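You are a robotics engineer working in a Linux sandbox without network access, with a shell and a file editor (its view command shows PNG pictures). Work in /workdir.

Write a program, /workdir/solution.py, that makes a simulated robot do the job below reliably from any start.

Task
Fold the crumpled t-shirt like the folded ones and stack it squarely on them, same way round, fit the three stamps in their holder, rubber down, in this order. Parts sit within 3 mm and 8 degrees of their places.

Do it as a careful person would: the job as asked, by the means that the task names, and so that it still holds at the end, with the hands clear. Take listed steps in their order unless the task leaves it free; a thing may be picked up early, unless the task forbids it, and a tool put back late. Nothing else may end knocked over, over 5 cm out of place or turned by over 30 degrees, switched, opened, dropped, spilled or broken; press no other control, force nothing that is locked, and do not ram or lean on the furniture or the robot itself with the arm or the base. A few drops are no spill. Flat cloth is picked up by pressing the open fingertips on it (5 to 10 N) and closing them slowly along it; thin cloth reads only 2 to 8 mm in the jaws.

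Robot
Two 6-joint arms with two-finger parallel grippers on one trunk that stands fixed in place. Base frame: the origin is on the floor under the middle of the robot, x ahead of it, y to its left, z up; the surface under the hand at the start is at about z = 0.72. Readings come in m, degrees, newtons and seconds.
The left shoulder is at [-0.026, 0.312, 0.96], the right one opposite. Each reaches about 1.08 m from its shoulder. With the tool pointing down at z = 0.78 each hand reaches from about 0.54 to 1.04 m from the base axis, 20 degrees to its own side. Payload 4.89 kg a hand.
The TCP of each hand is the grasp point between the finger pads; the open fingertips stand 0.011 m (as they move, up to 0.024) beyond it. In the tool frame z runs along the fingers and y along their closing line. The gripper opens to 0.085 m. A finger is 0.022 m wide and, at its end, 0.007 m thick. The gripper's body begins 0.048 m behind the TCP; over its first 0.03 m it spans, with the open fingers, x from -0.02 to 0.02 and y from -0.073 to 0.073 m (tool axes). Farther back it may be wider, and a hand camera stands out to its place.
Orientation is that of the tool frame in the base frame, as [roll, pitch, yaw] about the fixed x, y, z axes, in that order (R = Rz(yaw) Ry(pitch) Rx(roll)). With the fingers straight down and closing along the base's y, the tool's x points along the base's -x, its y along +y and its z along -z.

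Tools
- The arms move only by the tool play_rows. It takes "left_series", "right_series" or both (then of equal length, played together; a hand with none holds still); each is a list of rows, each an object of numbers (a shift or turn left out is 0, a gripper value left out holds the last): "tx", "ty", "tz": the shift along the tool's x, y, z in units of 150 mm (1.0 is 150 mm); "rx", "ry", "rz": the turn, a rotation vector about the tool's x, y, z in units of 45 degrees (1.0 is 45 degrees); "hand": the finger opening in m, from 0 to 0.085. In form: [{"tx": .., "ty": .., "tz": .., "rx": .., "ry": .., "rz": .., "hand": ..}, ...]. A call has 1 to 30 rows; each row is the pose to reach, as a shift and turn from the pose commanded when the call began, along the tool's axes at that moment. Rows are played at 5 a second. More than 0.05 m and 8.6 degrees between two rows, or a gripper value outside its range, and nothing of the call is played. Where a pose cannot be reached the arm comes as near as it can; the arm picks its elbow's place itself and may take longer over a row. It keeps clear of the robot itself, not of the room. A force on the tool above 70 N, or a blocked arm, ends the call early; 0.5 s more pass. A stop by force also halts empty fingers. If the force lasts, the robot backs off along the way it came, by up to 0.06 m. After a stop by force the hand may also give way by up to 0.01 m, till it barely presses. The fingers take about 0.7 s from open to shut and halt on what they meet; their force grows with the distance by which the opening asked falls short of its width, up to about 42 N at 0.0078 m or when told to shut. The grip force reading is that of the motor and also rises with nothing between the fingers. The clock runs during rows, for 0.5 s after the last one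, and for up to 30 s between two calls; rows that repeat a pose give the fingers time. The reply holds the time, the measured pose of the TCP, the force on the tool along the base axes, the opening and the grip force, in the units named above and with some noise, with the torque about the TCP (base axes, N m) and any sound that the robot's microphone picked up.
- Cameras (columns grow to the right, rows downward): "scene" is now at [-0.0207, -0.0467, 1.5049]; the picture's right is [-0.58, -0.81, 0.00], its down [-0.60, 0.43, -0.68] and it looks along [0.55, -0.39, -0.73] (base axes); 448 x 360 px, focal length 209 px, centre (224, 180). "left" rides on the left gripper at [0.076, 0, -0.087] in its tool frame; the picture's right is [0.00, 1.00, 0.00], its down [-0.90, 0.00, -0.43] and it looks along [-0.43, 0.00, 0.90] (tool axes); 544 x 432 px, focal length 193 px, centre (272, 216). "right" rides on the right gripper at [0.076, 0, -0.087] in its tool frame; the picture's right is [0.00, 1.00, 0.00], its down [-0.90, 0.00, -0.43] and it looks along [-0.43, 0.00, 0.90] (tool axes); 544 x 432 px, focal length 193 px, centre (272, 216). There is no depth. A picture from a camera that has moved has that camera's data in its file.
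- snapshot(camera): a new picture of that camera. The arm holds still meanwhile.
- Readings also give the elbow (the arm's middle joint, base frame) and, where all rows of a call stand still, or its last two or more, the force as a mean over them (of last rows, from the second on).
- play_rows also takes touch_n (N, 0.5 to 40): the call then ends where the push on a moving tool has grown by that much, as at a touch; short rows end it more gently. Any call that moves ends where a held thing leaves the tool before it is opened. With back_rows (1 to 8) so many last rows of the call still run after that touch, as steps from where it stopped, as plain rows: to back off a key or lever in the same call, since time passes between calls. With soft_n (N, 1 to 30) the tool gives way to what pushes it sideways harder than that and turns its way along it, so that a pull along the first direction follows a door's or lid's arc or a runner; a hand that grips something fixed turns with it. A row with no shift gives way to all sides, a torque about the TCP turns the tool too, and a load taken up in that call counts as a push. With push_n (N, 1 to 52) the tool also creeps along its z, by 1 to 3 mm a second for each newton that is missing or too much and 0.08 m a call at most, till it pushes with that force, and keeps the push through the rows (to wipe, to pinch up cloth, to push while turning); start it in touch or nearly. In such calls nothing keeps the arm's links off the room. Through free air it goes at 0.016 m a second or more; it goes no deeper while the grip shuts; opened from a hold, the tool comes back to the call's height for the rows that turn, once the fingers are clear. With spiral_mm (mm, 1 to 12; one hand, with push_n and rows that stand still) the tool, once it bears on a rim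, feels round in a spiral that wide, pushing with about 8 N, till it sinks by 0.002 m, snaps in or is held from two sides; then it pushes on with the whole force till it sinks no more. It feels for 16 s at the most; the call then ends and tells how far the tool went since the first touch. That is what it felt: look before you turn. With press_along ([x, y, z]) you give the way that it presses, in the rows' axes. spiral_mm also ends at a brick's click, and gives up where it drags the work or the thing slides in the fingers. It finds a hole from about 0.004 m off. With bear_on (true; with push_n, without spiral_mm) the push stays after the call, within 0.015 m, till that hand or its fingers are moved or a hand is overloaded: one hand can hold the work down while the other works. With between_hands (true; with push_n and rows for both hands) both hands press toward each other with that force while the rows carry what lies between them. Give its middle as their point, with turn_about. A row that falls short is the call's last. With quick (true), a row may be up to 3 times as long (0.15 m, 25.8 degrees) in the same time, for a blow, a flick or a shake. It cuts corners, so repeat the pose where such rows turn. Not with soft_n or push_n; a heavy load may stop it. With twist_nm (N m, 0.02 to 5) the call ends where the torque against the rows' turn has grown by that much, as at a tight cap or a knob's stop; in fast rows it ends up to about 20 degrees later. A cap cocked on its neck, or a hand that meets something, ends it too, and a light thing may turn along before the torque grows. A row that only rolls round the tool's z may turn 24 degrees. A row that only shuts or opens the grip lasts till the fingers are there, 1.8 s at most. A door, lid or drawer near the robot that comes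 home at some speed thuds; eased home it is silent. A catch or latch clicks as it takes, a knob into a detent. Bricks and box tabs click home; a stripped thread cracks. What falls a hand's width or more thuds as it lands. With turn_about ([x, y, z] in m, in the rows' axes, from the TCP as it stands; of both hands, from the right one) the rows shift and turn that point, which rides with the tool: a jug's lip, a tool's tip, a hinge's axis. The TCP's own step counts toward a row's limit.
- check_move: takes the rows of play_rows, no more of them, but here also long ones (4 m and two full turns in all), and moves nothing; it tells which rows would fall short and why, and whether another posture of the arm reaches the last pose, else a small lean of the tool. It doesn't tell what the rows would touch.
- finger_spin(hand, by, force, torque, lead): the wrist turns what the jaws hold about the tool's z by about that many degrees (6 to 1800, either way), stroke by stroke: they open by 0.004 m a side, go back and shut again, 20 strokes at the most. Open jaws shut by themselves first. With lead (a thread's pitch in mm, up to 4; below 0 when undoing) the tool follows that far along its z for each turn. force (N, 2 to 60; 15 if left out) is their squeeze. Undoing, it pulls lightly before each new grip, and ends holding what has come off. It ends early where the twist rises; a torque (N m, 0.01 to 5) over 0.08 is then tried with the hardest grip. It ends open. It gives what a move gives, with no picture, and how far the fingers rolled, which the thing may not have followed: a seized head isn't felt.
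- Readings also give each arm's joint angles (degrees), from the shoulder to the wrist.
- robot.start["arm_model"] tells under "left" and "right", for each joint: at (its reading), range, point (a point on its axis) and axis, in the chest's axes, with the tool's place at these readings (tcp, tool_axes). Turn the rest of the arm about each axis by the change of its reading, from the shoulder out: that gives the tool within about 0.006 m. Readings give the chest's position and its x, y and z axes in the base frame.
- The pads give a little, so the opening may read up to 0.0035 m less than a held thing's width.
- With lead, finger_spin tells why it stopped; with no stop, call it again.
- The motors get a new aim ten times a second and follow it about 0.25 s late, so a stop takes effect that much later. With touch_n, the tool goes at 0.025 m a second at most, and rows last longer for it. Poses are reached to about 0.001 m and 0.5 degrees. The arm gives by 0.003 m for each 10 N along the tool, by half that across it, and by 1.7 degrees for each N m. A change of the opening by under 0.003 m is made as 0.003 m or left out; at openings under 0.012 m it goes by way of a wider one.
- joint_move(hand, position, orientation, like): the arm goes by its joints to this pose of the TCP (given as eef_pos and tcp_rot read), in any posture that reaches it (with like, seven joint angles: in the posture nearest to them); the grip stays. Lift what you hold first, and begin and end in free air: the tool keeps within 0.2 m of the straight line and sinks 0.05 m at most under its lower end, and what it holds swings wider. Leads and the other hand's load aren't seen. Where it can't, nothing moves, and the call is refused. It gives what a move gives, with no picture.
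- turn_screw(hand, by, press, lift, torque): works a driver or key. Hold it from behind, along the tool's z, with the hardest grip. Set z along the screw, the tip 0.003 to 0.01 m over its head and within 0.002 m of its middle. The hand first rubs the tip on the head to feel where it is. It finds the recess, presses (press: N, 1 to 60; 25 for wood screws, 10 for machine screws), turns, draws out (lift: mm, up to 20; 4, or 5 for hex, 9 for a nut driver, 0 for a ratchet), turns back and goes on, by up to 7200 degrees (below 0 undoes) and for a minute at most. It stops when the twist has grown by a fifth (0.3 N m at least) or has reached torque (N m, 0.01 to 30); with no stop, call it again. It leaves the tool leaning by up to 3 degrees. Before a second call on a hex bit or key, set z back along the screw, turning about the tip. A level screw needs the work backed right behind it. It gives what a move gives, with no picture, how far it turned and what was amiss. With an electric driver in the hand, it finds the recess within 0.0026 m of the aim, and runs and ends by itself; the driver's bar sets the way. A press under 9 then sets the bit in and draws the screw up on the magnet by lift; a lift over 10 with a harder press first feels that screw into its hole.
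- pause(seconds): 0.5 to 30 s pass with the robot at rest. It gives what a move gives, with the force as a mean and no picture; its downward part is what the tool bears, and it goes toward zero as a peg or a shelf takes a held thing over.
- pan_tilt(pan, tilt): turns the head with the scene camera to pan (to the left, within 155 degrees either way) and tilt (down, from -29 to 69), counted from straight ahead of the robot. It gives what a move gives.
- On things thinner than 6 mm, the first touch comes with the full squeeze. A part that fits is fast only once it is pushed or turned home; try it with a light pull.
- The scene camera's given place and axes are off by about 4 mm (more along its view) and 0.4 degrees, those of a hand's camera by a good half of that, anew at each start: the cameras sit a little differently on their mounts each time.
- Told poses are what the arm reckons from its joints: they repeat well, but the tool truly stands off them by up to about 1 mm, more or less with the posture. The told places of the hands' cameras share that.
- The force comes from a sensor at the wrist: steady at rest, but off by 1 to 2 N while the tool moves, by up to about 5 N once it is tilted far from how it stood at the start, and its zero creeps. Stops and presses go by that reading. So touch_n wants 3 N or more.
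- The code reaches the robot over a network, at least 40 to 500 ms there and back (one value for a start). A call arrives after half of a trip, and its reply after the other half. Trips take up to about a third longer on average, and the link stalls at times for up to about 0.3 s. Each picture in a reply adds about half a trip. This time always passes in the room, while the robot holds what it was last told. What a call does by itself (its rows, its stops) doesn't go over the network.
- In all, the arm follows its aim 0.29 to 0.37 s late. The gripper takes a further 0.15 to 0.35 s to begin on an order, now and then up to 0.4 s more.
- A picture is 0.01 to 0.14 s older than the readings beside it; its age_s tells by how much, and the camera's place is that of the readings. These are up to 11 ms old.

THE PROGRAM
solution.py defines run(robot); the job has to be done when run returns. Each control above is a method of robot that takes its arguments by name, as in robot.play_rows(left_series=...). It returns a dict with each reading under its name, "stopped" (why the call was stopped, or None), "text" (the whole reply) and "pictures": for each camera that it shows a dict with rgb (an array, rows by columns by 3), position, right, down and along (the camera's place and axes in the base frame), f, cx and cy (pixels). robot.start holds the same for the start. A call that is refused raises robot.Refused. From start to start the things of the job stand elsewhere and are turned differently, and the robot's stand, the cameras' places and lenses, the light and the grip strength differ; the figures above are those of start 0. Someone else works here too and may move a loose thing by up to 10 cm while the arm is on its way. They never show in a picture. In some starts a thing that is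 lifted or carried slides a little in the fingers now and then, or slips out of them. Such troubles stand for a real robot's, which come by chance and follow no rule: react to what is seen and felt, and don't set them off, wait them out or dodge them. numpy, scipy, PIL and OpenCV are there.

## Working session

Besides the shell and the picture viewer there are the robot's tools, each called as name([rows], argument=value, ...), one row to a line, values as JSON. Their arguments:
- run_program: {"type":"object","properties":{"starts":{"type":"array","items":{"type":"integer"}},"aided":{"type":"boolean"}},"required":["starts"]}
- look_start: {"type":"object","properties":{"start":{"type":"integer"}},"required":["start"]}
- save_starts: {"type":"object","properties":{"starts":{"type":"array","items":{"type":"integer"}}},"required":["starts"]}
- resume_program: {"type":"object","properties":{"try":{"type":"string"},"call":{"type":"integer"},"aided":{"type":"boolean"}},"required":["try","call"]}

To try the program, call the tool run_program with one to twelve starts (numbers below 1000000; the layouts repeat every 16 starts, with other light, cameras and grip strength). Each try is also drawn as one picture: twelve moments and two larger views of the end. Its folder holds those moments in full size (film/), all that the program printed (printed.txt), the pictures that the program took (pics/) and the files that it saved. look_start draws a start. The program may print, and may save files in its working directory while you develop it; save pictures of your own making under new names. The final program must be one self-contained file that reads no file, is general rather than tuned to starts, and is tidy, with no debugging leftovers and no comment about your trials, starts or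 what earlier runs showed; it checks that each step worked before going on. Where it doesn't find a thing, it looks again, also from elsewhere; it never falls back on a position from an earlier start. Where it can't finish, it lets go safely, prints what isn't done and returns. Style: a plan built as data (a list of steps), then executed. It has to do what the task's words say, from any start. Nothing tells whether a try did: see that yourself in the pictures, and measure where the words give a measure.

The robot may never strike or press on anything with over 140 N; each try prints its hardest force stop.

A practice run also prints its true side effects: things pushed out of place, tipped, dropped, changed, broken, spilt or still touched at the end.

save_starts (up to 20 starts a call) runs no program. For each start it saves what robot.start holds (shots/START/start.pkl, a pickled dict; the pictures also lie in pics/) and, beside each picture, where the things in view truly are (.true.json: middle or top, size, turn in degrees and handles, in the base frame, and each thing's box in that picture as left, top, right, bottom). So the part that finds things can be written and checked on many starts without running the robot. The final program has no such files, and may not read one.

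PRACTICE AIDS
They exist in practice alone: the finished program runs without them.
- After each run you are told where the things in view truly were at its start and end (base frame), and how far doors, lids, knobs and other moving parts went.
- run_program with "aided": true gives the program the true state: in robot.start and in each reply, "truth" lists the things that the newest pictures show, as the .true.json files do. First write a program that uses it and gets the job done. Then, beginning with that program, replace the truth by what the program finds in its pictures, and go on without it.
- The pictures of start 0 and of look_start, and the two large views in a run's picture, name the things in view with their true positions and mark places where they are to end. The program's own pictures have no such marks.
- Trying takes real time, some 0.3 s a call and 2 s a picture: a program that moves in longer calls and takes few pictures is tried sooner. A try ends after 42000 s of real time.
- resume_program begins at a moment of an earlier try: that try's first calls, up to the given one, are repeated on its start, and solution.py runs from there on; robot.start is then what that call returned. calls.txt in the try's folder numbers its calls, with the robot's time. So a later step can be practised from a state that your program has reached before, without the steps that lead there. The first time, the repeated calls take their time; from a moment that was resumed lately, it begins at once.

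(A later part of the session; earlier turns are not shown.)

```bash
cd /workdir; cat dev/dbg.py dev/e11.py dev/e10.py dev/mock.py dev/mockall.sh
```

```text
# ---- dev harness
import time, json, traceback, inspect
LOG=open('log.txt','w'); T0=time.time(); CAP=100
np.set_printoptions(precision=3,suppress=True,linewidth=200)
def log(*a,**k): print(*a,file=LOG,flush=True)
HEAPS={0:(.462,-.886),1:(.362,-.058),2:(.385,-.039),3:(.429,-.774),4:(.363,-.822),5:(.376,-.895),6:(.852,-.318),7:(.39,-.868),8:(.392,-.117),9:(.364,-.062),10:(.344,-.027),11:(.424,-.176),12:(.462,-.009),13:(.355,-.019),14:(.41,-.075),15:(.326,-.047)}
SKIP={'play_rows','f','call','snapshot','view','play','move','travel','run','run0','<module>','<listcomp>','<genexpr>','<lambda>','where','w'}
def where(n=2):
    f=inspect.currentframe().f_back; out=[]
    while f and len(out)<n and f.f_code.co_name not in('run0','run'):
        if f.f_code.co_name not in SKIP: out.append(f.f_code.co_name)
        f=f.f_back
    return '-'.join(out[::-1])
class Spy:
    def __init__(s,robot):
        s.r=robot; s.start=robot.start; s.Refused=robot.Refused; s.n=0; s.true={}; s.note(s.start); s.last=s.start
    def note(s,r):
        for t in r.get('truth',[]):
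            if t['name']=='folded blue t-shirt' and t['centre'][2]<.74: continue
            s.true[t['name']]=t
    def layout(s):
        c=s.true['blue t-shirt']['centre'][:2]; return min(HEAPS,key=lambda k:norm(vec(*HEAPS[k])-c))
    def __getattr__(s,name):
        def f(**k):
            t=time.time()
            if t-T0>CAP*60: raise RuntimeError('time cap')
            try: r=getattr(s.r,name)(**k)
            except s.Refused as e: log('REFUSED',name,e); raise
            s.n+=1; s.note(r)
            if 'left_eef_pos' in r: s.last=r
            if name=='check_move': return r
            if name=='snapshot':
                sh=s.true.get('blue t-shirt'); tag=where()
                log(s.n,'snap',k['camera'],tag,*([sh.get('lies_open'),sh.get('top_z')] if sh else []))
                p=dict(r['pictures'][k['camera']]); fn='s%03d_%s_%s'%(s.n,k['camera'],tag)
                cv2.imwrite(fn+'.png',p.pop('rgb')[:,:,::-1]); p={a:np.array(b).tolist() for a,b in p.items()}
                if sh and 'own_corners' in sh: p['own']=sh['own_corners']+[sh['neck']]
                p['gap']=s.last.get(k['camera']+'_finger_gap',0); p['joints']=[s.last[h+'_eef_pos']+s.last[h+'_tcp_rot'] for h in HANDS]; json.dump(s.true,open('true%03d.json'%s.n,'w'))
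                json.dump(p,open(fn+'.json','w')); return r
            log(s.n,where(1),*['%s=%s'%(a.replace('_series','')[:5],b if 'series' not in a else len(b)) for a,b in k.items() if a!='quick'],'real %.0f'%(time.time()-t),'t',r.get('t'),(r.get('stopped') or '').replace('stopped in row','STOP').replace('the force on the tool changed by as much as was asked','touch').split('; the commanded')[0][:110],
              *['%s %s F%s g%s/%s'%(h[0],r.get(h+'_eef_pos'),r.get(h+'_contact_force'),r.get(h+'_finger_gap'),r.get(h+'_grasp_force')) for h in HANDS if h+'_series' in k])
            extra=[l for l in r['text'].split('\n') if l and not l.startswith(('t:','left_','right_','chest','head','left joints','right joints','stopped in'))]
            if extra: log('     ',extra)
            return r
        return f
Worker_check=Worker.check_cloth_unmoved
def traced(fn,show):
    def w(*a,**k):
        t=time.process_time(); r=fn(*a,**k); log('  #',where(1),fn.__name__,show(r,*a),'cpu %.1f'%(time.process_time()-t)); return r
    return w
def why(room,poses):
    P={**PARKED,**poses}; T={'apart':arms_apart(P['left'],P['right'])}
    for h,p in poses.items():
        st=posture(h,p).stretch; m=arm_margin(room,h,p)
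        T.update({h[0]+'far':STRETCH_LIMIT+.01-st,h[0]+'near':st-STRETCH_LEAST,h[0]+'roll':.002*(ROLL_LIMIT-abs(roll(h,p))),h[0]+'self':clear_of_itself(arm_links(h,p)),h[0]+'tall':np.where(m<arm_margin(None,h,p),m,1.)})
    return ','.join('%s@%.1f:%.0f'%(k,T[k].argmin()/BETWEEN,T[k].min()*1000) for k in sorted(T,key=lambda k:T[k].min())[:2])
best_way=traced(best_way,lambda r,room,*a:'%.3f %s %s'%(r.margin,why(room,r.poses),{h:(p[0,:4].round(2).tolist(),p[-1].round(2).tolist()) for h,p in r.poses.items()}))
Cloth.find=traced(Cloth.find,lambda r,c,sh,*a:'%s %.2f %s area %.2f print %s'%([k for k,v in globals().items() if v is sh],r.share,r.place,c.area/SHIRT_AREA,bool(c.print)))
Cloth.packet=traced(Cloth.packet,lambda r,c:r and '%.2f %s area %.4f'%(r.share,r.place,c.area))
Worker.check_cloth_unmoved=traced(Worker.check_cloth_unmoved,lambda r,w,h:vec(*w.unmoved)*1e4)
agreed_place=traced(agreed_place,lambda r,p,s:'%s from %s'%(r.round(4).tolist(),np.round(p,4).tolist()))
places_to_fold=traced(places_to_fold,lambda r,*a:'%s %s'%(r[0][0],r[1][[0,-1]]))
folding_margins=traced(folding_margins,lambda r,*a:'%.3f'%r.max())
run0=run; print0=print
def print(*a,**k):
    if 'file' not in k: log('PRINT',*a)
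    print0(*a,**k)
def setup(spy): pass
def run(robot):
    global SPY
    SPY=Spy(robot)
    try: setup(SPY); run0(SPY)
    except Exception: log(traceback.format_exc()); print0('CRASH')

CAP=122
ORDERS={0:'two drag saw two wiggle buckle two',4:'saw two base two oversaw drag two',9:'drag saw wiggle buckle base oversaw drag',13:'saw drag buckle wiggle oversaw base saw',
 11:'wiggle saw drag base buckle oversaw wiggle',12:'oversaw base saw drag wiggle buckle saw'}
def vtracks(outline,z0,place,target,v):
    if v=='two': return carry_tracks(outline,z0,place,target,CARRY_HOLDS[0]),1
    z1=PILE_Z; start=pinch_pose(collar_edge(outline,0.),vec(-1,0),.05,z0); s=start[:2]; y=start[3]
    first=[start,pose(s-(.12,0),PILE_Z+.23,y,(-15,0))]
    if 'over' in v: first=[start,pose(s-(.05,0),z0+.065,y),pose(s-(.15,0),z0+.12,y,(15,0)),pose(s-(.2,0),z0+.15,y,(15,0)),pose(s-(.18,0),PILE_Z+.23,y)]
    e=vec(-.05,0); lay=lay_track(e,y,vec(1,0),.17,20,CARRY_REST,.01,z1); lay[:3,4]=-15
    P=lambda x,z,l=-15,d=0:pose((x,d),z1+z,y,(l,0))
    if v=='drag': lay=np.array([P(-.265,.21,0),P(-.265,.115,0),P(-.2,.075,-5),P(-.12,.04,-15),lay[-1]])
    if v=='wiggle': lay=np.vstack([lay[:2],P(-.195,.125,d=.04),P(-.18,.115,d=-.04),P(-.16,.095,d=.035),P(-.14,.07,d=-.025),lay[3:]])
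    if v=='buckle': lay=np.vstack([lay[:2],P(-.205,.12),P(-.185,.075),lay[3:]])
    if 'saw' in v: lay=np.vstack([lay,P(-.085,.016,-20,.008),lay[-1],P(-.085,.016,-20,-.008),lay[-1],P(-.085,.016,-20),lay[-1]])
    return chained(tracks_at([first],place),tracks_at([lay],target)),len(first)-1
def peek(work):
    p=work.pose(next(iter(work.way.poses))); work.call('pan_tilt',pan=float(np.clip(bearing(p[:2]),-70,70)),tilt=48); work.snapshot('scene')
def vcarry(work,cloth,z0,target,v):
    place=cloth.packet().place; o=unplaced(cloth.outline,place)
    for v in (v,'saw','base'):
        T,n=vtracks(o,z0,place,target,v); way=best_way(work.room,T)
        if way.margin>ENOUGH: break
    log('VARIANT',v,z0,way.margin)
    work.check_cloth_unmoved=lambda h:None; work.cloth=cloth; work.pinch(way,CARRY_SPAN)
    work.carry(*legs_of(way.poses,GENTLE,0,n),*legs_of(way.poses,.3,n,n+1))
    if z0==TABLE_Z: peek(work)
    work.move(*legs_of(way.poses,.15,n+1)); work.release(sweep=.035); return v
def seen(work,tag,target,z1):
    c=Cloth(work.look(placed(vec(-PACKET_LENGTH/2,0),target),0.3,z1+.02,0.19,0.0015)); sh=SPY.true['blue t-shirt']; f=c.packet()
    o=unplaced(c.outline,target); log('SEEN',SPY.n,tag,target.round(4).tolist(),z1,'x %.3f %.3f y %.3f %.3f'%(o[:,0].min(),o[:,0].max(),o[:,1].min(),o[:,1].max()),'thick %.0f'%((sh['top_z']-z1)*1000),'share %.2f'%(f.share if f else 0))
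    log('   corners',unplaced(np.array(sh['corners']+[sh['neck']])[:,:2],target).round(3).tolist(),SPY.true.get('folded blue t-shirt'))
    return c
def stack_shirt(work):
    cloth=find_shirt(work)
    if not is_packet(cloth): raise Spoilt("the shirt has come unfolded")
    home=cloth.packet().place; cloth=seen(work,'folded',home,TABLE_Z)
    work.pile=find_pile(work,placed(vec(-PACKET_LENGTH/2,0),work.pile)); z0=TABLE_Z
    for k,v in enumerate(ORDERS.get(LAYOUT,ORDERS[13]).split()):
        try:
            v=vcarry(work,cloth,z0,work.pile,v); z0=PILE_Z; cloth=seen(work,v,work.pile,z0)
            if not cloth.print: break
        except Setback as e: log('treat',e); work.let_go(); break
def setup(spy):
    global LAYOUT; LAYOUT=spy.layout()
PLAN[5]=PLAN[5]._replace(action=stack_shirt); PLAN=PLAN[:6]+PLAN[-1:]

CAP=92
ORDERS={1:'over base U buckle over',10:'U wiggle over drag buckle',13:'buckle drag over base U',9:'over buckle wiggle drag U',0:'wiggle buckle over U base',4:'U drag buckle over over'}
def vtracks(outline,z0,place,target,z1,v):
    if v=='U':
        edge=outline[np.argmin(abs(outline[:,1])+(outline[:,0]>-.1))]; start=pinch_pose(edge,vec(1,0),.045,z0)
        first=[start,pose(start[:2]+(.12,0),PILE_Z+.26,start[3])]
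        lays=[lay_track(vec(-PACKET_LENGTH+.045-.018,0),start[3],vec(-1,0),.18,l,CARRY_REST,.03,z1) for l in (15,-15)]
        return np.vstack([chained(tracks_at([first],place),tracks_at([l],target)) for l in lays]),1
    start=pinch_pose(collar_edge(outline,0.),vec(-1,0),CARRY_DEPTH,z0); s=start[:2]; y=start[3]
    first=[start,pose(s-(.12,0),PILE_Z+.26,y,(-15,0))]
    if v=='over': first=[start,pose(s-(.05,0),z0+.065,y),pose(s-(.15,0),z0+.11,y,(15,0)),pose(s-(.25,0),z0+.135,y,(20,0)),pose(s-(.2,0),PILE_Z+.26,y)]
    e=s+(.02,0); lay=lay_track(e,y,vec(1,0),.18,25,CARRY_REST,.09 if v=='drag' else .01,z1); lay[:3,4]=-15
    if v=='drag': lay=np.vstack([lay[:2],pose(e-(.15,0),z1+.08,y,(-15,0)),pose(e-(.08,0),z1+.04,y,(-20,0)),lay[-1:]])
    if v=='wiggle': lay=np.vstack([lay[:3],*[lay[2]+k*(lay[3]-lay[2])+(0,d,0,0,0,0) for k,d in ((.2,.035),(.5,-.035),(.8,.02))],lay[3:]])
    if v=='buckle': lay=np.vstack([lay[:2],pose(e-(.15,0),z1+.13,y,(-15,0)),pose(e-(.14,0),z1+.075,y,(-15,0)),lay[3:]])
    return chained(tracks_at([first],place),tracks_at([lay],target)),len(first)-1
def peek(work):
    h,=work.way.poses; p=work.pose(h); work.call('pan_tilt',pan=float(np.clip(bearing(p[:2]),-60,60)),tilt=50); work.snapshot('scene')
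def vcarry(work,cloth,z0,target,z1,v):
    place=cloth.packet().place; o=unplaced(cloth.outline,place)
    for v in (v,'buckle','base'):
        T,n=vtracks(o,z0,place,target,z1,v); way=best_way(work.room,T)
        if way.margin>ENOUGH: break
    log('VARIANT',v,z0,z1)
    work.check_cloth_unmoved=lambda h:None; work.cloth=cloth; work.pinch(way,CARRY_SPAN)
    work.carry(*legs_of(way.poses,GENTLE,0,n)); peek(work)
    work.carry(*legs_of(way.poses,.3,n,n+1),*legs_of(way.poses,.15,n+1)); work.release()
def seen(work,tag,target,z1):
    c=Cloth(work.look(placed(vec(-PACKET_LENGTH/2,0),target),0.33,z1+.02,0.19,0.0015)); sh=SPY.true['blue t-shirt']; f=c.packet()
    o=unplaced(c.outline,target); log('SEEN',SPY.n,tag,target.round(4).tolist(),z1,'x %.3f %.3f y %.3f %.3f'%(o[:,0].min(),o[:,0].max(),o[:,1].min(),o[:,1].max()),'thick %.0f'%((sh['top_z']-z1)*1000),'share %.2f'%(f.share if f else 0))
    return c
def at_pile(work,pts,yaw):
    way=best_way(work.room,tracks_at([[pose(vec(x,y),z,yaw) for x,y,z in pts]],work.pile),may_lean=False); (hand,p),=way.poses.items(); return hand,p[::BETWEEN],way.margin
def pats(work):
    hand,P,m=at_pile(work,[(x,0,PILE_Z+.012) for x in (-.185,-.12)],0)
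    if m<ENOUGH: hand,P,m=at_pile(work,[(x,0,PILE_Z+.012) for x in (-.16,-.11)],0)
    work.travel({hand:raised(P[0],.08)},{hand:0.03}); legs=[]
    for g in (.03,.08):
        for p in P: q=raised(p,fingertip(g)-fingertip(0)); legs+=[Leg({hand:raised(q,.06)},GENTLE,{hand:g}),Leg({hand:raised(q,.02)},.12),Leg({hand:q},.05),Leg({hand:raised(q,.06)},GENTLE)]
        work.move(*legs); legs=[]
def stack_shirt(work):
    cloth=find_shirt(work)
    if not is_packet(cloth): raise Spoilt("the shirt has come unfolded")
    home=cloth.packet().place; cloth=seen(work,'folded',home,TABLE_Z)
    work.pile=find_pile(work,placed(vec(-PACKET_LENGTH/2,0),work.pile)); z0=TABLE_Z
    for k,v in enumerate(ORDERS.get(LAYOUT,ORDERS[1]).split()):
        target,z1=(home,TABLE_Z) if k%2 else (work.pile,PILE_Z)
        try:
            vcarry(work,cloth,z0,target,z1,v); cloth=seen(work,v,target,z1); z0=z1
            if k%2==0: pats(work); cloth=seen(work,'pats',target,z1)
            if not cloth.print: break
        except Setback as e: log('treat',e); work.let_go(); break
def setup(spy):
    global LAYOUT; LAYOUT=spy.layout()
PLAN[5]=PLAN[5]._replace(action=stack_shirt); PLAN=PLAN[:6]+PLAN[-1:]
# kinematic mock with a scripted shirt. usage: mock.py layout
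import sys,pickle,json,os,glob
L=int(sys.argv[1]); os.makedirs(f'/workdir/tmp/mock{L}',exist_ok=True); os.chdir(f'/workdir/tmp/mock{L}')
exec(compile(open('/workdir/solution.py').read(),'/workdir/solution.py','exec'))
def load(f):
    p={k:np.array(v) if isinstance(v,list) else v for k,v in json.load(open(f[:-4]+'.json')).items()}; p['rgb']=cv2.imread(f)[:,:,::-1].copy(); return p
SV=sorted(glob.glob(f'/workdir/runs/009_start{L}/s*sv*.png')); VIEWS=[View(load(f),ROOM_GRID,TABLE_Z,None if 'scene' in f else .085) for f in SV]
Room0=Room; ROOM=Room0(VIEWS); Room=lambda v:ROOM
T={}
for f in glob.glob(f'/workdir/shots/{L}/pics/*.true.json'):
    for t in json.load(open(f))['things']:
        if not(t['name'].startswith('folded') and t['centre'][2]<.74): T[t['name']]=t
for f in glob.glob(f'/workdir/runs/009_start{L}/true*.json'): T.update(json.load(open(f)))
t=T.get('folded blue t-shirt') if L!=6 else dict(centre=[.35,.2],yaw=-45); PC=vec(*t['centre'][:2],t['yaw']+90); PILE=vec(*placed(vec(.107,0),PC),PC[2])
HOLD=vec(*ROOM.middle(ROOM.holders[0]),PC[2]); ST={s.name:vec(*T[s.name+' stamp']['centre'][:2],T[s.name+' stamp']['yaw']+90) if s.name+' stamp' in T else vec(*placed(vec(-.1,s.pocket[1]),HOLD),20) for s in STAMPS}
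hp=load(glob.glob('/workdir/runs/007_start2/s*heap*.png')[0]); c=vec(*HEAPS[2]); HEAP=Cloth(View(hp,Grid(c-.2,c+.2,.002),.728,.085)).outline-c
o=T['blue t-shirt']; full=lambda a,b:pattern(a,b)[0]
SH=dict(poly=HEAP,place=vec(*HEAPS[L],bearing(vec(*o['own_corners'][3][:2])-HEAPS[L])-bearing(hp['own'][3,:2]-c)),pr=None,n=0)
class Mock:
    class Refused(Exception): pass
    def __init__(s):
        s.start=pickle.load(open(f'/workdir/shots/{L}/start.pkl','rb')); s.st=dict(s.start); s.st['text']=''; s.st['t']=0; s.start['truth']=list(T.values()); s.held=None
    def pan_tilt(s,**k): return dict(s.st)
    def snapshot(s,camera):
        if camera=='scene': return dict(pictures=s.start['pictures'],text='')
        R=Rotation.from_euler('xyz',s.st[camera+'_tcp_rot'],degrees=True).as_matrix()
        p=dict(position=s.st[camera+'_eef_pos']+R@[.076,0,-.087],right=R@[0,1,0],down=R@[-.9025,0,-.4307],along=R@[-.4307,0,.9025],f=192.7,cx=272,cy=216)
        im=np.full((432,544,3),(200,186,156),np.uint8)
        def fill(q,z,col): cv2.fillPoly(im,[(np.stack(project(p,q,z),-1).clip(-2000,2000)*16).round().astype('i4')],col,cv2.LINE_AA,4)
        def pr(pl,z):
            for y,r,col in ((.049,.02,(220,70,70)),(0,.024,(240,240,230)),(-.049,.014,(50,130,90))): fill(placed(circle(2*r)[0]+(0,y),pl),z,col)
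        B=(105,146,158); fill(placed(PACKET[0],PILE),.758,B); pr(vec(*placed(vec(-.138,0),PILE),PILE[2]),.758)
        z=SH.get('z',.728); fill(placed(SH['poly'],SH['place']),z,B)
        if SH['pr'] is not None: pr(vec(*placed(vec(*SH['pr'][:2]),SH['place']),SH['place'][2]+SH['pr'][2]),z)
        fill(placed(rectangle(*HOLDER_SIZE)[0],HOLD),RIM_Z,(230,140,68))
        for st in STAMPS: fill(placed(st.shape[0]+st.pocket,HOLD),RIM_Z,(190,116,56))
        for st,col in zip(STAMPS,((220,80,70),(230,205,70),(70,130,95))): fill(placed(st.shape[0],ST[st.name]),.752,(205,160,100)); fill(placed(circle(.014)[0],ST[st.name]),.752,col)
        p['rgb']=im; return dict(pictures={camera:p},text='')
    def play_rows(s,**k):
        a=Arms(s); a.readings=s.st; R0={h:Rotation.from_euler('xyz',s.st[h+'_tcp_rot'],degrees=True) for h in HANDS}; p0={h:vec(*s.st[h+'_eef_pos']) for h in HANDS}
        hs=[h for h in HANDS if h+'_series' in k]; n=len(k[hs[0]+'_series']); assert n<=30; s.st['t']=round(s.st['t']+n*.2+1,1); w=where(1)
        for i in range(n):
            for h in hs:
                v=np.array([[0]*6]+[list(r.values())[:6] for r in k[h+'_series']]); d=v[i+1]-v[i]; q=3 if k.get('quick') else 1
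                assert (Rotation.from_rotvec(v[i,3:]*45,degrees=True).inv()*Rotation.from_rotvec(v[i+1,3:]*45,degrees=True)).magnitude()<.15*q and norm(d[:3])*.15<=.05*q,(d,q)
                s.st[h+'_eef_pos']=(p0[h]+R0[h].apply(v[i+1,:3]*.15*(.2 if w=='pull_taut' else .6 if 'touch_n' in k and w!='grip_stamp' else 1))).round(4).tolist(); s.st[h+'_tcp_rot']=(R0[h]*Rotation.from_rotvec(v[i+1,3:]*45,degrees=True)).as_euler('xyz',degrees=True).tolist()
                if 'hand' in k[h+'_series'][i]: s.st[h+'_finger_gap']=max(.004,k[h+'_series'][i]['hand']+.009*(w=='grip_stamp'))
                p=a.pose(h); st=posture(h,p).stretch
                if arm_margin(ROOM,h,p)<-.008: log('WARN margin',h,i,p,arm_margin(ROOM,h,p),arm_margin(None,h,p))
                if st>.815 or st<.16 or abs(roll(h,p))>168: log('WARN',h,i,p,st,roll(h,p))
            ap=arms_apart(a.pose('left'),a.pose('right'))
            if ap<-.005: log('WARN apart',i,ap)
        return dict(s.st)
RNG=np.random.default_rng(int(os.environ.get('SEED',0))+100*L); NOISE=float(os.environ.get('NOISE',0))
rel0=Worker.release
def release(w,*a,**k):
    who=where(4); P=w.way.poses; E=np.array([p[-1] for p in P.values()]); S=np.array([p[-1-4*BETWEEN] for p in P.values()]); d=unit((E-S).mean(0)[:2]); m=E[:,:2].mean(0); ang=bearing(d)
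    F0=np.array([p[0] for p in P.values()]); FU=(E[norm(F0[:,:2]-SH['place'][:2]).argmin(),:2]-m)@turned(d,90)>0
    if 'draw_out' in who: SH.update(poly=np.array([(.02,.01),(-.15,.07),(-.47,.08),(-.46,-.08),(-.15,-.04),(.02,-.01)]),place=vec(*m,ang),pr=(-.23,.01,-90),z=.728)
    elif 'by_ends' in who: SH.update(poly=np.vstack([[(-.105,0)],OPEN_SIDE[5:],np.multiply(OPEN_SIDE[:4:-1],(1,-1))]),place=vec(*(m+.11*d),ang),pr=(-.14,0,0) if FU else None)
    elif 'lay_flat' in who:
        e=RNG.uniform(-1,1,3)*NOISE; d=turned(d,7*e[2]); m=m+.008*e[:2]
        SH.update(poly=FLAT[0],place=vec(*(m+.069*d),bearing(d)) if 'shoulders' in where(5) else vec(*(m-.395*d),bearing(d)+180),pr=None,n=0)
    elif 'fold_side' in who: SH['n']+=len(P); SH.update(poly=[0,full(SLANTED_SIDE,OPEN_SIDE),full(FOLDED_SIDE,OPEN_SIDE),full(FOLDED_SIDE,SLANTED_SIDE),STRIP[0],STRIP[0]][SH['n']])
    elif 'fold_across' in who: SH.update(poly=PACKET[0],place=vec(*placed(vec(-.44,0),SH['place']),SH['place'][2]+180),pr=(-.15,0,0))
    elif 'vcarry' in who: SH.update(place=PILE,z=.777)
    elif 'carry_to' in who: SH.update(place=PILE,z=.777)
    rel0(w,*a,**k)
Worker.release=release
t=time.time(); run(Mock()); print0('time',time.time()-t)
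cd /workdir; printf '%s\n' ${@:-0 1 3 4 5 6 8 9 10 11 13 14} | xargs -P2 -I{} sh -c 'timeout 250 python dev/mock.py {} > tmp/mock{}.out 2>&1'
for L in ${@:-0 1 3 4 5 6 8 9 10 11 13 14}; do echo "== $L $(grep best_way tmp/mock$L/log.txt | head -16| awk '{printf "%s:%s ",substr($2,1,5),$4*1000}') $(grep -c WARN tmp/mock$L/log.txt)W $(grep -o ' t [0-9.]*' tmp/mock$L/log.txt | tail -1)"; grep -E 'PRINT|Error' tmp/mock$L/log.txt | grep -v 'All steps' | uniq | head -3 | cut -c1-150; done
```

```bash
cd /workdir; cat dev/stk.py dev/folds.py dev/lib.py; N=7 python dev/stk.py 18 0 4 9 13 12 && echo OK; ls runs | tail -12; grep -h SEEN runs/018_start*/log.txt
```

```text
# stk.py run starts: top views (target frame) of 'seen' shots + peeks
exec(open('/workdir/dev/lib.py').read())
import re
run=int(sys.argv[1]); ims=[]; N=int(os.environ.get('N',6))
class G2:
    def __init__(s,pl,h,c): g=Grid((-.107-h,-h),(-.107+h,h),c); s.own=g; s.points=placed(g.points,pl); s.cell=c
for L in sys.argv[2:]:
    d=glob.glob(f'/workdir/runs/{run:03d}_*{L}')[0] if L[0]=='_' else f'/workdir/runs/{run:03d}_start{L}'
    S={int(l.split()[1]):l for l in open(d+'/log.txt').read().split('\n') if l.startswith('SEEN')}; row=[]
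    for f in sorted(glob.glob(d+'/s*_seen*png')+glob.glob(d+'/s*peek*png')):
        p=load(f); n=int(os.path.basename(f)[1:4])
        if 'peek' in f:
            if int(os.environ.get('OB',1))==0: continue
            u,v=project(p,p['own'][:,:2].mean(0),p['own'][:,2].mean()); im=cv2.resize(cv2.getRectSubPix(p['rgb'],(100,100),(float(u),float(v))),(256,256),interpolation=cv2.INTER_CUBIC); t=''
        elif n in S:
            l=S[n]; pl=vec(*eval(re.search(r'\[.*\]',l)[0])); z=float(l.split(']')[1].split()[0]); t=l.split()[2]+' '+l.split('thick')[1].replace('share ','')
            g=G2(pl,.16,.00125); im=up(View(p,g,z+.015).rgb); dots(im,g.own,rectangle(.229,.189)[0][::3]+(-.107,0),(255,0,0),1,0)
            for q,col in zip(p.get('own',[]),((255,0,0),(255,128,0),(0,255,0),(0,255,255),(255,0,255))): dots(im,g.own,unplaced(q[:2],pl),col,1,2)
        else: continue
        row.append(label(np.ascontiguousarray(im[:256,:256]),'%s:%s %s'%(L,n,t)))
    while len(row)%N: row.append(row[0]*0)
    ims+=row
save(ims,N)
# folds.py run:start ... : each look from flat to packet in the shirt's frame, with pinch starts (yellow) and ends (white)
exec(open('/workdir/dev/lib.py').read())
import re
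class G2:
    def __init__(s,pl,lo,hi,c): g=Grid(lo,hi,c); s.own=g; s.points=placed(g.points,pl); s.cell=c
rows=[]; K=float(os.environ.get('K',.0016))
for a in sys.argv[1:]:
    run,L=a.split(':'); d=f'/workdir/runs/{int(run):03d}_start{L}'; lg=open(d+'/log.txt').read().split('\n'); row=[]; pl=None
    for f in sorted(glob.glob(d+'/s*find_shirt*png')):
        n=int(os.path.basename(f)[1:4]); i=next(k for k,l in enumerate(lg) if l.startswith('%d snap'%n)); blk=[]
        for l in lg[i+1:]:
            if l[:1].isdigit(): break
            blk.append(l)
        fits=[l for l in blk if ' find ' in l and 'shirt_as' in l]; ways=[l for l in blk if 'fold_over best_way' in l]
        if fits: m=max(fits[-3:],key=lambda l:float(re.search(r'\] (\S+) \[',l)[1])); pl=vec(*map(float,re.search(r'\] \S+ \[([^\]]*)\]',m)[1].split()))
        elif pl is None or not any('packet' in l for l in blk): continue
        p=load(f); g=G2(pl,(-.5,-.25 if not row else -.13),(.03,.25),K) if fits and len(row)<2 else G2(pl,(-.5,-.14),(.03,.14),K)
        if len(row)==1: g=G2(pl,(-.5,-.25),(.03,.16),K)
        im=up(View(p,g,.732).rgb); dots(im,g.own,STRIP[0][::2],(255,255,0),1,0)
        for w,col in zip(p.get('own',[])[:4],((255,0,0),(255,128,0),(0,255,0),(0,255,255))): dots(im,g.own,unplaced(w[:2],pl),col,1,2)
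        if ways:
            w=max(ways,key=lambda l:float(l.split()[3]));
            for s,e in eval(re.search(r'\{.*\}',w)[0]).values():
                e=vec(*e); e=e[:3]+fingertip(0)*pointing(e); cv2.arrowedLine(im,tuple(map(int,px(g.own,unplaced(s[:2],pl)))),tuple(map(int,px(g.own,unplaced(e[:2],pl)))),(255,255,255),1,cv2.LINE_AA,0,.08)
        t=truth(f).get('blue t-shirt',{}); row.append(label(im,'%s:%d %.0f'%(a,n,1000*t.get('top_z',.72)-720)))
    if row: rows.append(np.hstack(row[:int(os.environ.get('M',7))]))
save(rows,int(os.environ.get('N',2)))
import glob,json,sys,pickle,os,time
for f in sorted(glob.glob('/workdir/src/*.py')): exec(compile(open(f).read(),f,'exec'))
np.set_printoptions(precision=4,suppress=True,linewidth=200)
def load(f):
    p={k:np.array(v) if isinstance(v,list) else v for k,v in json.load(open(f[:-4]+'.json')).items()}; p['rgb']=cv2.imread(f)[:,:,::-1].copy(); return p
def shot(run,s,pat): return sorted(glob.glob(f'/workdir/runs/{run:03d}_start{s}/s*{pat}*png'))
def truth(f): return json.load(open(os.path.dirname(f)+'/true'+os.path.basename(f)[1:4]+'.json'))
def up(im,k=1): 
    im=np.ascontiguousarray(np.clip(im,0,255).astype('u1')[::-1,::-1])
    if im.ndim==2: im=np.dstack([im]*3)
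    return cv2.resize(im,None,fx=k,fy=k,interpolation=cv2.INTER_NEAREST if k>=1 else cv2.INTER_AREA)
def px(g,p,k=1):
    n=np.array(g.points.shape[:2]); i=(n-.5-(np.asarray(p)-g.low)/g.cell)*k
    return np.round(i[...,::-1]).astype(int)
def dots(im,g,pts,col,k=1,r=1):
    for q in px(g,np.reshape(pts,(-1,2)),k): cv2.circle(im,(int(q[0]),int(q[1])),r,col,-1)
def label(im,t,y=14): cv2.putText(im,t,(3,y),0,.45,(0,0,0),3); cv2.putText(im,t,(3,y),0,.45,(255,255,0),1); return im
def save(ims,cols,out='/workdir/tmp/a.png'):
    H=max(i.shape[0] for i in ims); W=max(i.shape[1] for i in ims)
    ims=[cv2.copyMakeBorder(i,0,H-i.shape[0],0,W-i.shape[1],0) for i in ims]
    while len(ims)%cols: ims.append(ims[0]*0)
    cv2.imwrite(out,np.vstack([np.hstack(ims[i:i+cols]) for i in range(0,len(ims),cols)])[:,:,::-1])
OK
015_start10
015_start13
015_start4
015_start9
016_start10
017_start1
018_start0
018_start11
018_start12
018_start13
018_start4
018_start9
SEEN 73 folded [0.7613, 0.4194, 39.5723] 0.72 x -0.224 0.005 y -0.093 0.132 thick 58 share 0.94
SEEN 85 saw [0.4831, -0.1474, 1.4325] 0.762 x -0.245 -0.013 y -0.086 0.099 thick 60 share 0.94
SEEN 73 folded [0.7049, 0.2961, 32.2115] 0.72 x -0.220 -0.001 y -0.097 0.094 thick 38 share 0.99
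SEEN 85 oversaw [0.492, 0.6532, 0.6577] 0.762 x -0.228 -0.002 y -0.089 0.098 thick 43 share 0.92
SEEN 93 base [0.492, 0.6532, 0.6577] 0.762 x -0.216 -0.006 y -0.088 0.093 thick 51 share 0.95
SEEN 99 folded [0.5625, 0.4336, 51.2902] 0.72 x -0.215 0.011 y -0.106 0.111 thick 54 share 0.87
SEEN 76 folded [0.7469, 0.4398, 35.1499] 0.72 x -0.215 -0.004 y -0.101 0.098 thick 61 share 0.85
SEEN 88 saw [0.493, -0.117, 6.2468] 0.762 x -0.231 -0.014 y -0.093 0.094 thick 50 share 1.00
SEEN 96 two [0.493, -0.117, 6.2468] 0.762 x -0.236 -0.014 y -0.115 0.100 thick 52 share 0.86
SEEN 73 folded [0.5421, 0.4073, 66.758] 0.72 x -0.218 -0.002 y -0.095 0.114 thick 39 share 1.00
SEEN 85 drag [0.4383, 0.7042, 0.9506] 0.762 x -0.215 -0.016 y -0.087 0.084 thick 6 share 1.00
```

View /workdir/tmp/a.png

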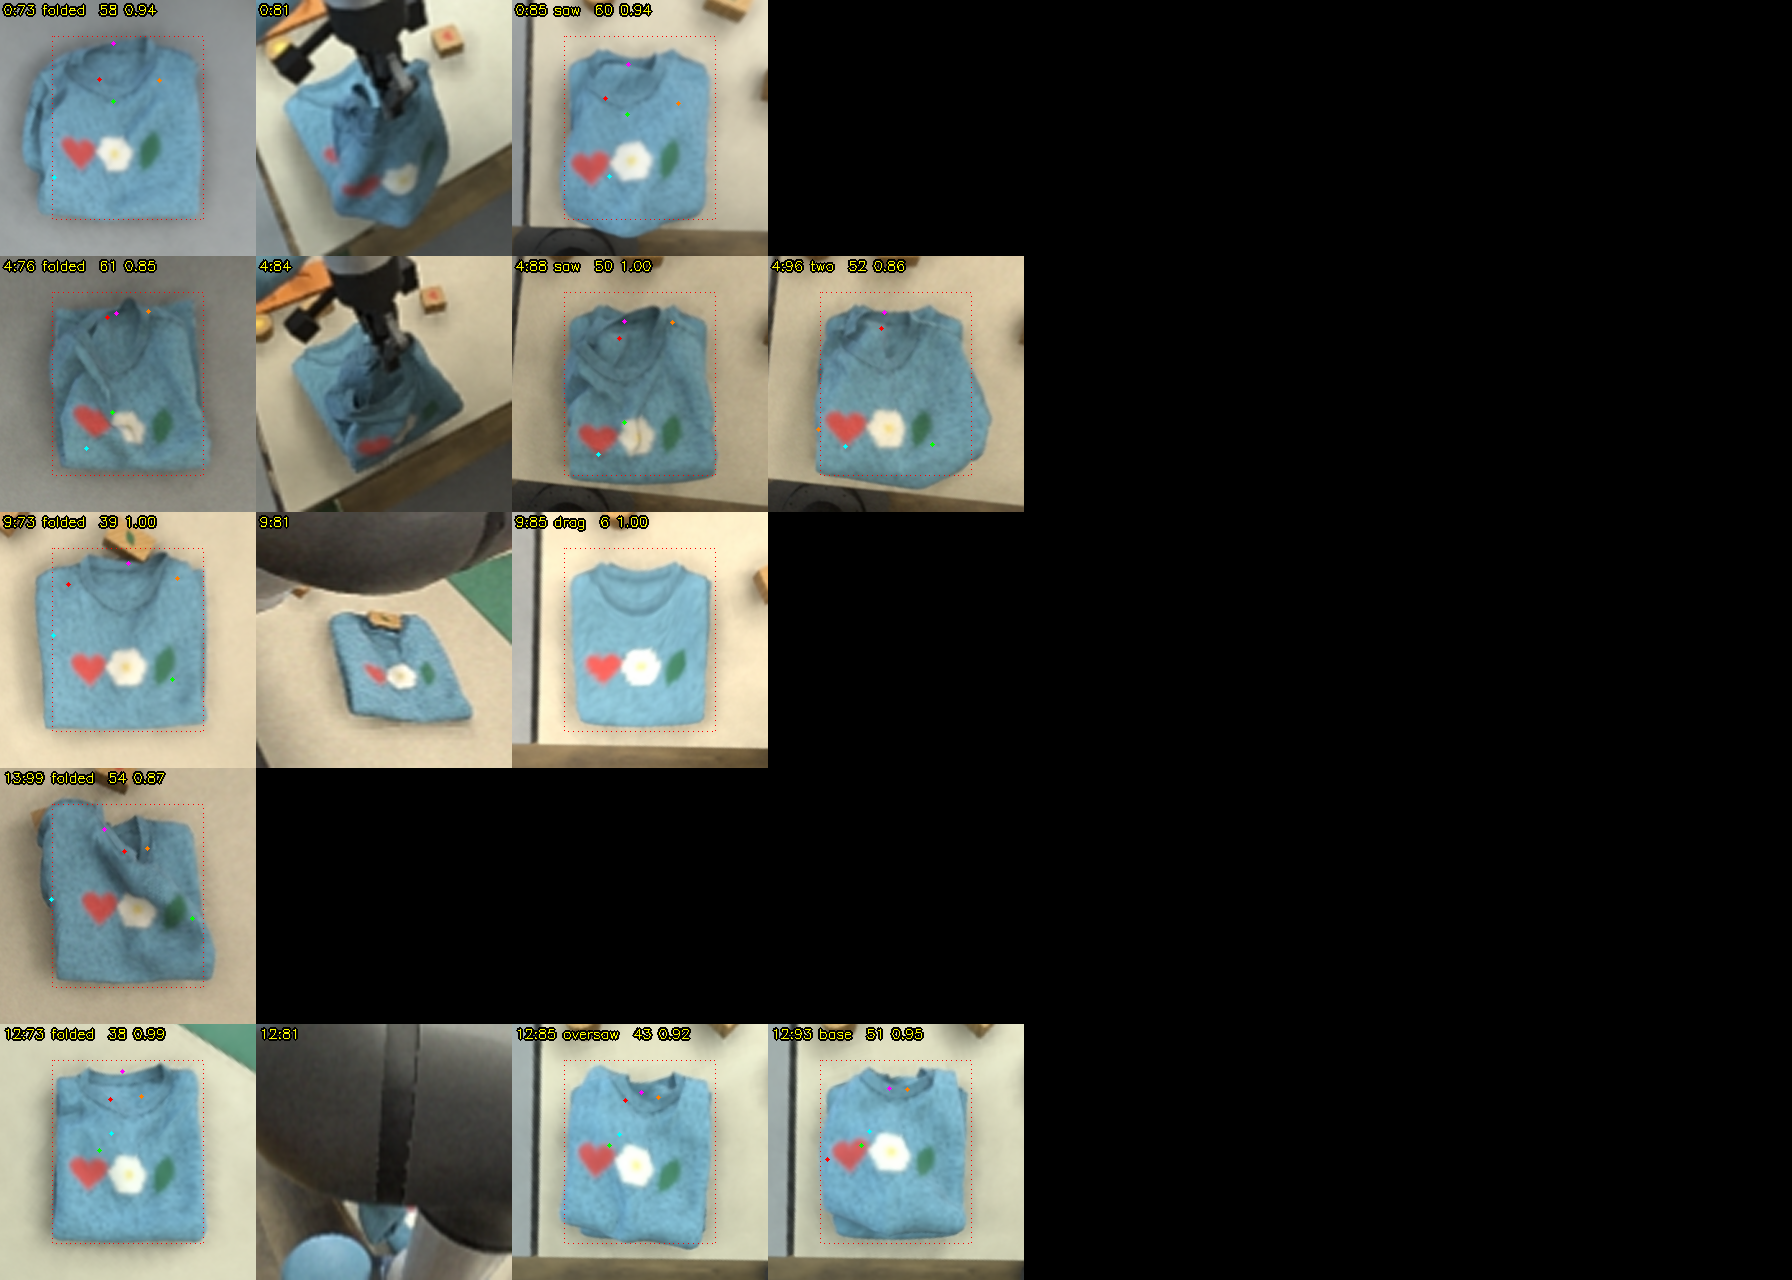

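```bash
cd /workdir; for r in 014 018; do for d in runs/${r}_start*; do echo "$d: $(grep 'push_' $d/log.txt | grep -o 'g0\.[0-9]*' | sed 's/g0//' | tr '\n' ' ')"; done; done; cat tmp/t8.py; cat tmp/rp.py; cat dev/rooms.py; cat tmp/ed.py
```

```text
runs/014_start0: .004 .0023 .0026 .0023 .0026 .002 .0023 .0 .0 .0 .0017 .0 .0 .0 .0023 .0026 .0026 .0026 .0059 .0026 .0036 .0023 .004 .0023 .0036 .0023 
runs/014_start1: .0039 .0031 .0025 .0036 .0031 .0045 .0031 .0039 .0039 .0036 .0036 .0067 
runs/014_start10: .0031 .0036 .0029 .0036 .0036 .0029 .0031 .0055 .0029 .0031 .0043 .0041 .0439 
runs/014_start13: .0032 .0032 .0035 .004 .0027 .0035 .0032 .0032 .0045 .0015 .002 .0047 .006 .048 .056 
runs/014_start4: .0032 .0048 .0044 .0044 .004 .0036 .0036 .0036 .0036 .0036 .0036 .0044 .0036 .0032 .0032 .0032 
runs/014_start6: .004 .0032 .0027 .004 .0047 .0025 .0027 .0035 .0035 .0027 .0027 .0025 .004 .0032 .0025 .0025 .0055 .0035 .0213 
runs/018_start0: .004 .0023 .002 .0036 .0023 .0026 .0023 .0023 .0036 .0033 .0033 .004 .0036 
runs/018_start11: .0049 .0041 .0032 .0035 .0035 .0032 .0023 .0029 .0035 .0023 .0032 .0049 .0043 .0035 
runs/018_start12: .0035 .0031 .0023 .0035 .0035 .0023 .0031 .0031 .0031 .0043 .0062 .0086 .0082 .0082 
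runs/018_start13: .0027 .0025 .0027 .0045 .0035 .0045 .0032 .0027 .0055 .0 .0015 .0025 .0053 .004 .004 
runs/018_start4: .0032 .0032 .0032 .0028 .0032 .0024 .0044 .0028 .004 .0024 .0048 .0088 .004 .004 
runs/018_start9: .0032 .0044 .0032 .004 .0032 .0044 .0032 .0048 .0044 .0348 .0 .0 .0 
exec(open('/workdir/dev/rooms.py').read())
src=open('/workdir/src/i_fold.py').read().replace('(-0.2, 0.155), (-0.435, 0.15)])','(-0.2, 0.155), (-0.435, 0.15), (-0.485, 0.08)])'); exec(src)
for L in map(int,sys.argv[1:]):
    R,V,P=room_of(L); out=[]
    for k in (0,1):
        if k:
            pile=min(R.shirts,key=lambda p:norm(R.middle(p)-P[:2])); heap=next(p for p in R.shirts if p is not pile)
            small=joined([b for b in blobs(R.grid,R.litter&~R.grid.grown(joined(R.holders,R.grid),.02)) if R.grid.area(b)<.006],R.grid)
            print('  litter',[(R.middle(b).round(2).tolist(),round(R.grid.area(b),4)) for b in blobs(R.grid,small,.0005)])
            R.litter&=~small; R.table|=R.grid.grown(small,.05)&R.grid.closed(R.table,.08)&~R.grid.grown(joined(R.holders,R.grid),.01); R.settle(pile,heap)
        pl,fit=places_to_fold(R,P); print(L,k,np.column_stack([pl,fit*1000])[[0,1,2,5]].round(3).tolist())
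exec(open('/workdir/dev/rooms.py').read())
ims=[]
for L in map(int,sys.argv[1:]):
    R,V,P=room_of(L); pl,fit=places_to_fold(R,P); im=up(np.zeros((1,1,3))); 
    w=sum(v.seen for v in V); im=sum(v.rgb*v.seen[...,None] for v in V)/np.maximum(w,1)[...,None]
    im[R.tall_distance<0]=im[R.tall_distance<0]*.5+(120,0,0); im[(R.clear_depth>0)&(R.clear_depth<.008)]=(0,255,0); im=up(im,5)
    for k,col in ((0,(255,0,0)),(min(3,len(pl)-1),(0,0,255)),(len(pl)-1,(0,0,0))): dots(im,R.grid,placed(FLAT[0],pl[k]),col,5,1)
    print(L,len(pl)); print(np.column_stack([pl,fit*1000])[:14].round(3))
    ims.append(im[100:760,330:1000].copy())
save(ims,3)
exec(open('/workdir/dev/lib.py').read())
HEAPS={0:(.462,-.886),1:(.362,-.058),2:(.385,-.039),3:(.429,-.774),4:(.363,-.822),5:(.376,-.895),6:(.852,-.318),7:(.39,-.868),8:(.392,-.117),9:(.364,-.062),10:(.344,-.027),11:(.424,-.176),12:(.462,-.009),13:(.355,-.019),14:(.41,-.075),15:(.326,-.047)}
def room_of(L,run=9,pat='sv'):
    V=[View(load(f),ROOM_GRID,TABLE_Z,None if 'scene' in f else .085) for f in shot(run,L,pat)]
    R=Room(V); T={}
    for f in glob.glob(f'/workdir/runs/{run:03d}_start{L}/true*.json'): T.update(json.load(open(f)))
    t=T.get('folded blue t-shirt') if L%16!=6 else dict(centre=[.35,.2],yaw=-45); PC=vec(*t['centre'][:2],t['yaw']+90); PILE=vec(*placed(vec(.107,0),PC),PC[2])
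    pile=min(R.shirts,key=lambda p:norm(R.middle(p)-PC[:2])); heap=next(p for p in R.shirts if p is not pile); R.settle(pile,heap)
    return R,V,PILE
def room_pic(R,V):
    w=sum(v.seen for v in V); im=sum(v.rgb*v.seen[...,None] for v in V)/np.maximum(w,1)[...,None]
    im[R.tall_distance<0]=im[R.tall_distance<0]*.5+(120,0,0); im[(R.clear_depth>0)&(R.clear_depth<.012)]=(0,255,0)
    return up(im,2)
def sub(f,a,b):
    f='/workdir/'+f; s=open(f).read(); assert s.count(a)==1,(f,a,s.count(a)); open(f,'w').write(s.replace(a,b))
```

```bash
cd /workdir; sed -n '/^73 snap/,$p' runs/018_start12/log.txt | cut -c1-230 | head -60
```

```text
73 snap left seen-look 0.27 0.758
  # seen packet 0.99 [ 0.704  0.296 32.291] area 0.0377 cpu 0.0
SEEN 73 folded [0.7049, 0.2961, 32.2115] 0.72 x -0.220 -0.001 y -0.097 0.094 thick 38 share 0.99
   corners [[-0.02, 0.089], [-0.211, 0.095], [-0.219, -0.087], [-0.012, -0.078], [-0.006, 0.007]] {'name': 'folded blue t-shirt', 'centre': [0.383, 0.653, 0.751], 'size': [0.189, 0.229, 0.021], 'yaw': -89.0, 'tilt': 0, 'foot_top_z
74 look left=6 right=6 real 6 t 205.0  l [0.3839, 0.6506, 1.0862] F[-0.3, -0.3, 0.2] g0.085/0.0 r [0.0208, -0.7699, 1.1998] F[-0.3, 0.1, -0.7] g0.0296/0.1
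75 snap left find_pile-look 0.27 0.758
  # find_pile packet 1.00 [0.492 0.653 0.658] area 0.0362 cpu 0.0
  # vcarry packet 0.99 [ 0.704  0.296 32.291] area 0.0377 cpu 0.0
  # vcarry best_way 0.036 lroll@3.0:36,lself@3.0:118 {'left': ([0.65, 0.27, 0.75, 122.29], [0.45, 0.65, 0.8, 90.66, -20.0, -0.23])} cpu 0.2
VARIANT oversaw 0.72 0.03575330852882462
76 pinch left=9 right=9 real 8 t 207.9  l [0.6769, 0.2835, 0.7912] F[-0.3, -0.3, 0.2] g0.0605/0.0 r [0.0202, -0.7697, 1.2003] F[-0.3, 0.0, -0.7] g0.0296/0.2
77 pinch left=4 real 31 t 209.4  l [0.6782, 0.2815, 0.7441] F[-0.7, -0.6, 2.4] g0.0608/0.4
78 pinch left=8 push_=6 real 154 t 212.6  l [0.6529, 0.2665, 0.7492] F[-0.9, -0.4, 8.9] g0.0086/15.2
79 carry left=21 real 465 t 217.5  l [0.2702, 0.6522, 0.9956] F[-0.4, -1.1, -0.6] g0.0062/12.0
80 peek pan=67.49625726955864 tilt=48 real 213 t 219.4 
81 snap scene vcarry-peek 0.11 1.003
82 vcarry left=18 real 532 t 223.8  l [0.4507, 0.6528, 0.804] F[-1.9, -1.0, 0.3] g0.0062/11.7
83 release left=7 real 93 t 226.3  l [0.499, 0.6523, 0.8922] F[-0.6, -1.0, -0.3] g0.0324/0.1
84 look left=6 right=6 real 11 t 228.3  l [0.3847, 0.6524, 1.0822] F[0.1, 0.4, 0.0] g0.085/0.0 r [0.0197, -0.7701, 1.2001] F[-0.2, 0.5, -0.1] g0.0296/0.1
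85 snap left seen-look 0.25 0.805
  # seen packet 0.92 [ 0.489  0.64  -6.702] area 0.0351 cpu 0.0
SEEN 85 oversaw [0.492, 0.6532, 0.6577] 0.762 x -0.228 -0.002 y -0.089 0.098 thick 43 share 0.92
   corners [[-0.193, 0.099], [-0.225, -0.071], [-0.02, -0.083], [0.003, 0.057], [-0.032, -0.002]] {'name': 'folded blue t-shirt', 'centre': [0.383, 0.653, 0.751], 'size': [0.189, 0.229, 0.021], 'yaw': -89.0, 'tilt': 0, 'foot_top_z
  # vcarry packet 0.92 [ 0.489  0.64  -6.702] area 0.0351 cpu 0.0
  # vcarry best_way 0.129 lself@2.0:129,lnear@0.0:159 {'left': ([0.42, 0.65, 0.79, 83.3], [0.45, 0.65, 0.8, 90.66, -20.0, -0.23])} cpu 0.0
VARIANT base 0.762 0.1293760074242932
86 pinch left=6 right=6 real 11 t 230.4  l [0.4505, 0.6431, 0.8358] F[-0.7, -0.5, 0.4] g0.0605/0.0 r [0.0208, -0.7696, 1.1999] F[-0.5, 0.1, -0.8] g0.0296/0.1
87 pinch left=4 real 52 t 231.9  l [0.4513, 0.6456, 0.7866] F[-0.8, -0.9, 4.7] g0.0608/1.0
88 pinch left=8 push_=6 real 566 t 234.8  l [0.4224, 0.6493, 0.7926] F[2.6, -2.0, 7.4] g0.0082/10.2
89 carry left=9 real 366 t 237.3  l [0.2677, 0.6516, 0.9944] F[-0.8, -0.6, -0.3] g0.0066/7.6
90 vcarry left=11 real 176 t 240.2  l [0.4501, 0.6517, 0.8047] F[-2.2, -0.9, 0.6] g0.0066/7.9
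91 release left=7 real 111 t 242.8  l [0.4983, 0.6501, 0.8918] F[-1.0, -1.3, 0.0] g0.0328/0.1
92 look left=6 right=6 real 11 t 244.8  l [0.385, 0.6527, 1.0824] F[-0.3, 0.0, -0.2] g0.0846/0.1 r [0.0202, -0.7704, 1.1999] F[-0.2, 0.4, -0.2] g0.0296/0.0
93 snap left seen-look 0.23 0.813
  # seen packet 0.95 [ 0.494  0.651 -0.778] area 0.0343 cpu 0.0
SEEN 93 base [0.492, 0.6532, 0.6577] 0.762 x -0.216 -0.006 y -0.088 0.093 thick 51 share 0.95
   corners [[-0.026, 0.067], [-0.181, 0.089], [-0.205, -0.081], [-0.005, -0.073], [-0.028, 0.008]] {'name': 'folded blue t-shirt', 'centre': [0.383, 0.653, 0.751], 'size': [0.189, 0.229, 0.021], 'yaw': -89.0, 'tilt': 0, 'foot_top_
  # vcarry packet 0.95 [ 0.494  0.651 -0.778] area 0.0343 cpu 0.0
  # vcarry best_way 0.129 lself@2.0:129,lnear@0.0:168 {'left': ([0.43, 0.65, 0.79, 89.22], [0.45, 0.65, 0.8, 90.66, -20.0, -0.23])} cpu 0.1
VARIANT saw 0.762 0.1293760074242932
94 pinch left=6 right=6 real 10 t 247.0  l [0.4559, 0.6513, 0.8352] F[-0.6, -0.2, -0.5] g0.0601/0.0 r [0.0192, -0.7695, 1.1997] F[-0.4, 0.0, -0.8] g0.0296/0.1
95 pinch left=4 real 46 t 248.5  l [0.4568, 0.6533, 0.7871] F[-1.2, -1.1, 4.7] g0.0608/1.3
96 pinch left=8 push_=6 real 517 t 251.4  l [0.4282, 0.6538, 0.7931] F[2.6, -1.2, 9.5] g0.0082/18.3
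97 carry left=9 real 355 t 253.9  l [0.2673, 0.65, 0.9951] F[-0.7, -0.4, 0.1] g0.007/16.8
Traceback (most recent call last):
  File "solution.py", line 1835, in run
    try: setup(SPY); run0(SPY)
                     ~~~~^^^^^
  File "solution.py", line 1751, in run
    step.action(work, *step.arguments)
    ~~~~~~~~~~~^^^^^^^^^^^^^^^^^^^^^^^
  File "solution.py", line 1877, in stack_shirt
    v=vcarry(work,cloth,z0,work.pile,v); z0=PILE_Z; cloth=seen(work,v,work.pile,z0)
  File "solution.py", line 1864, in vcarry
    work.move(*legs_of(way.poses,.15,n+1)); work.release(sweep=.035); return v
    ~~~~~~~~~^^^^^^^^^^^^^^^^^^^^^^^^^^^^^
  File "solution.py", line 1014, in move
    reply = self.play(*legs)
  File "solution.py", line 296, in play
    return self.call("play_rows", **series, **options)
```

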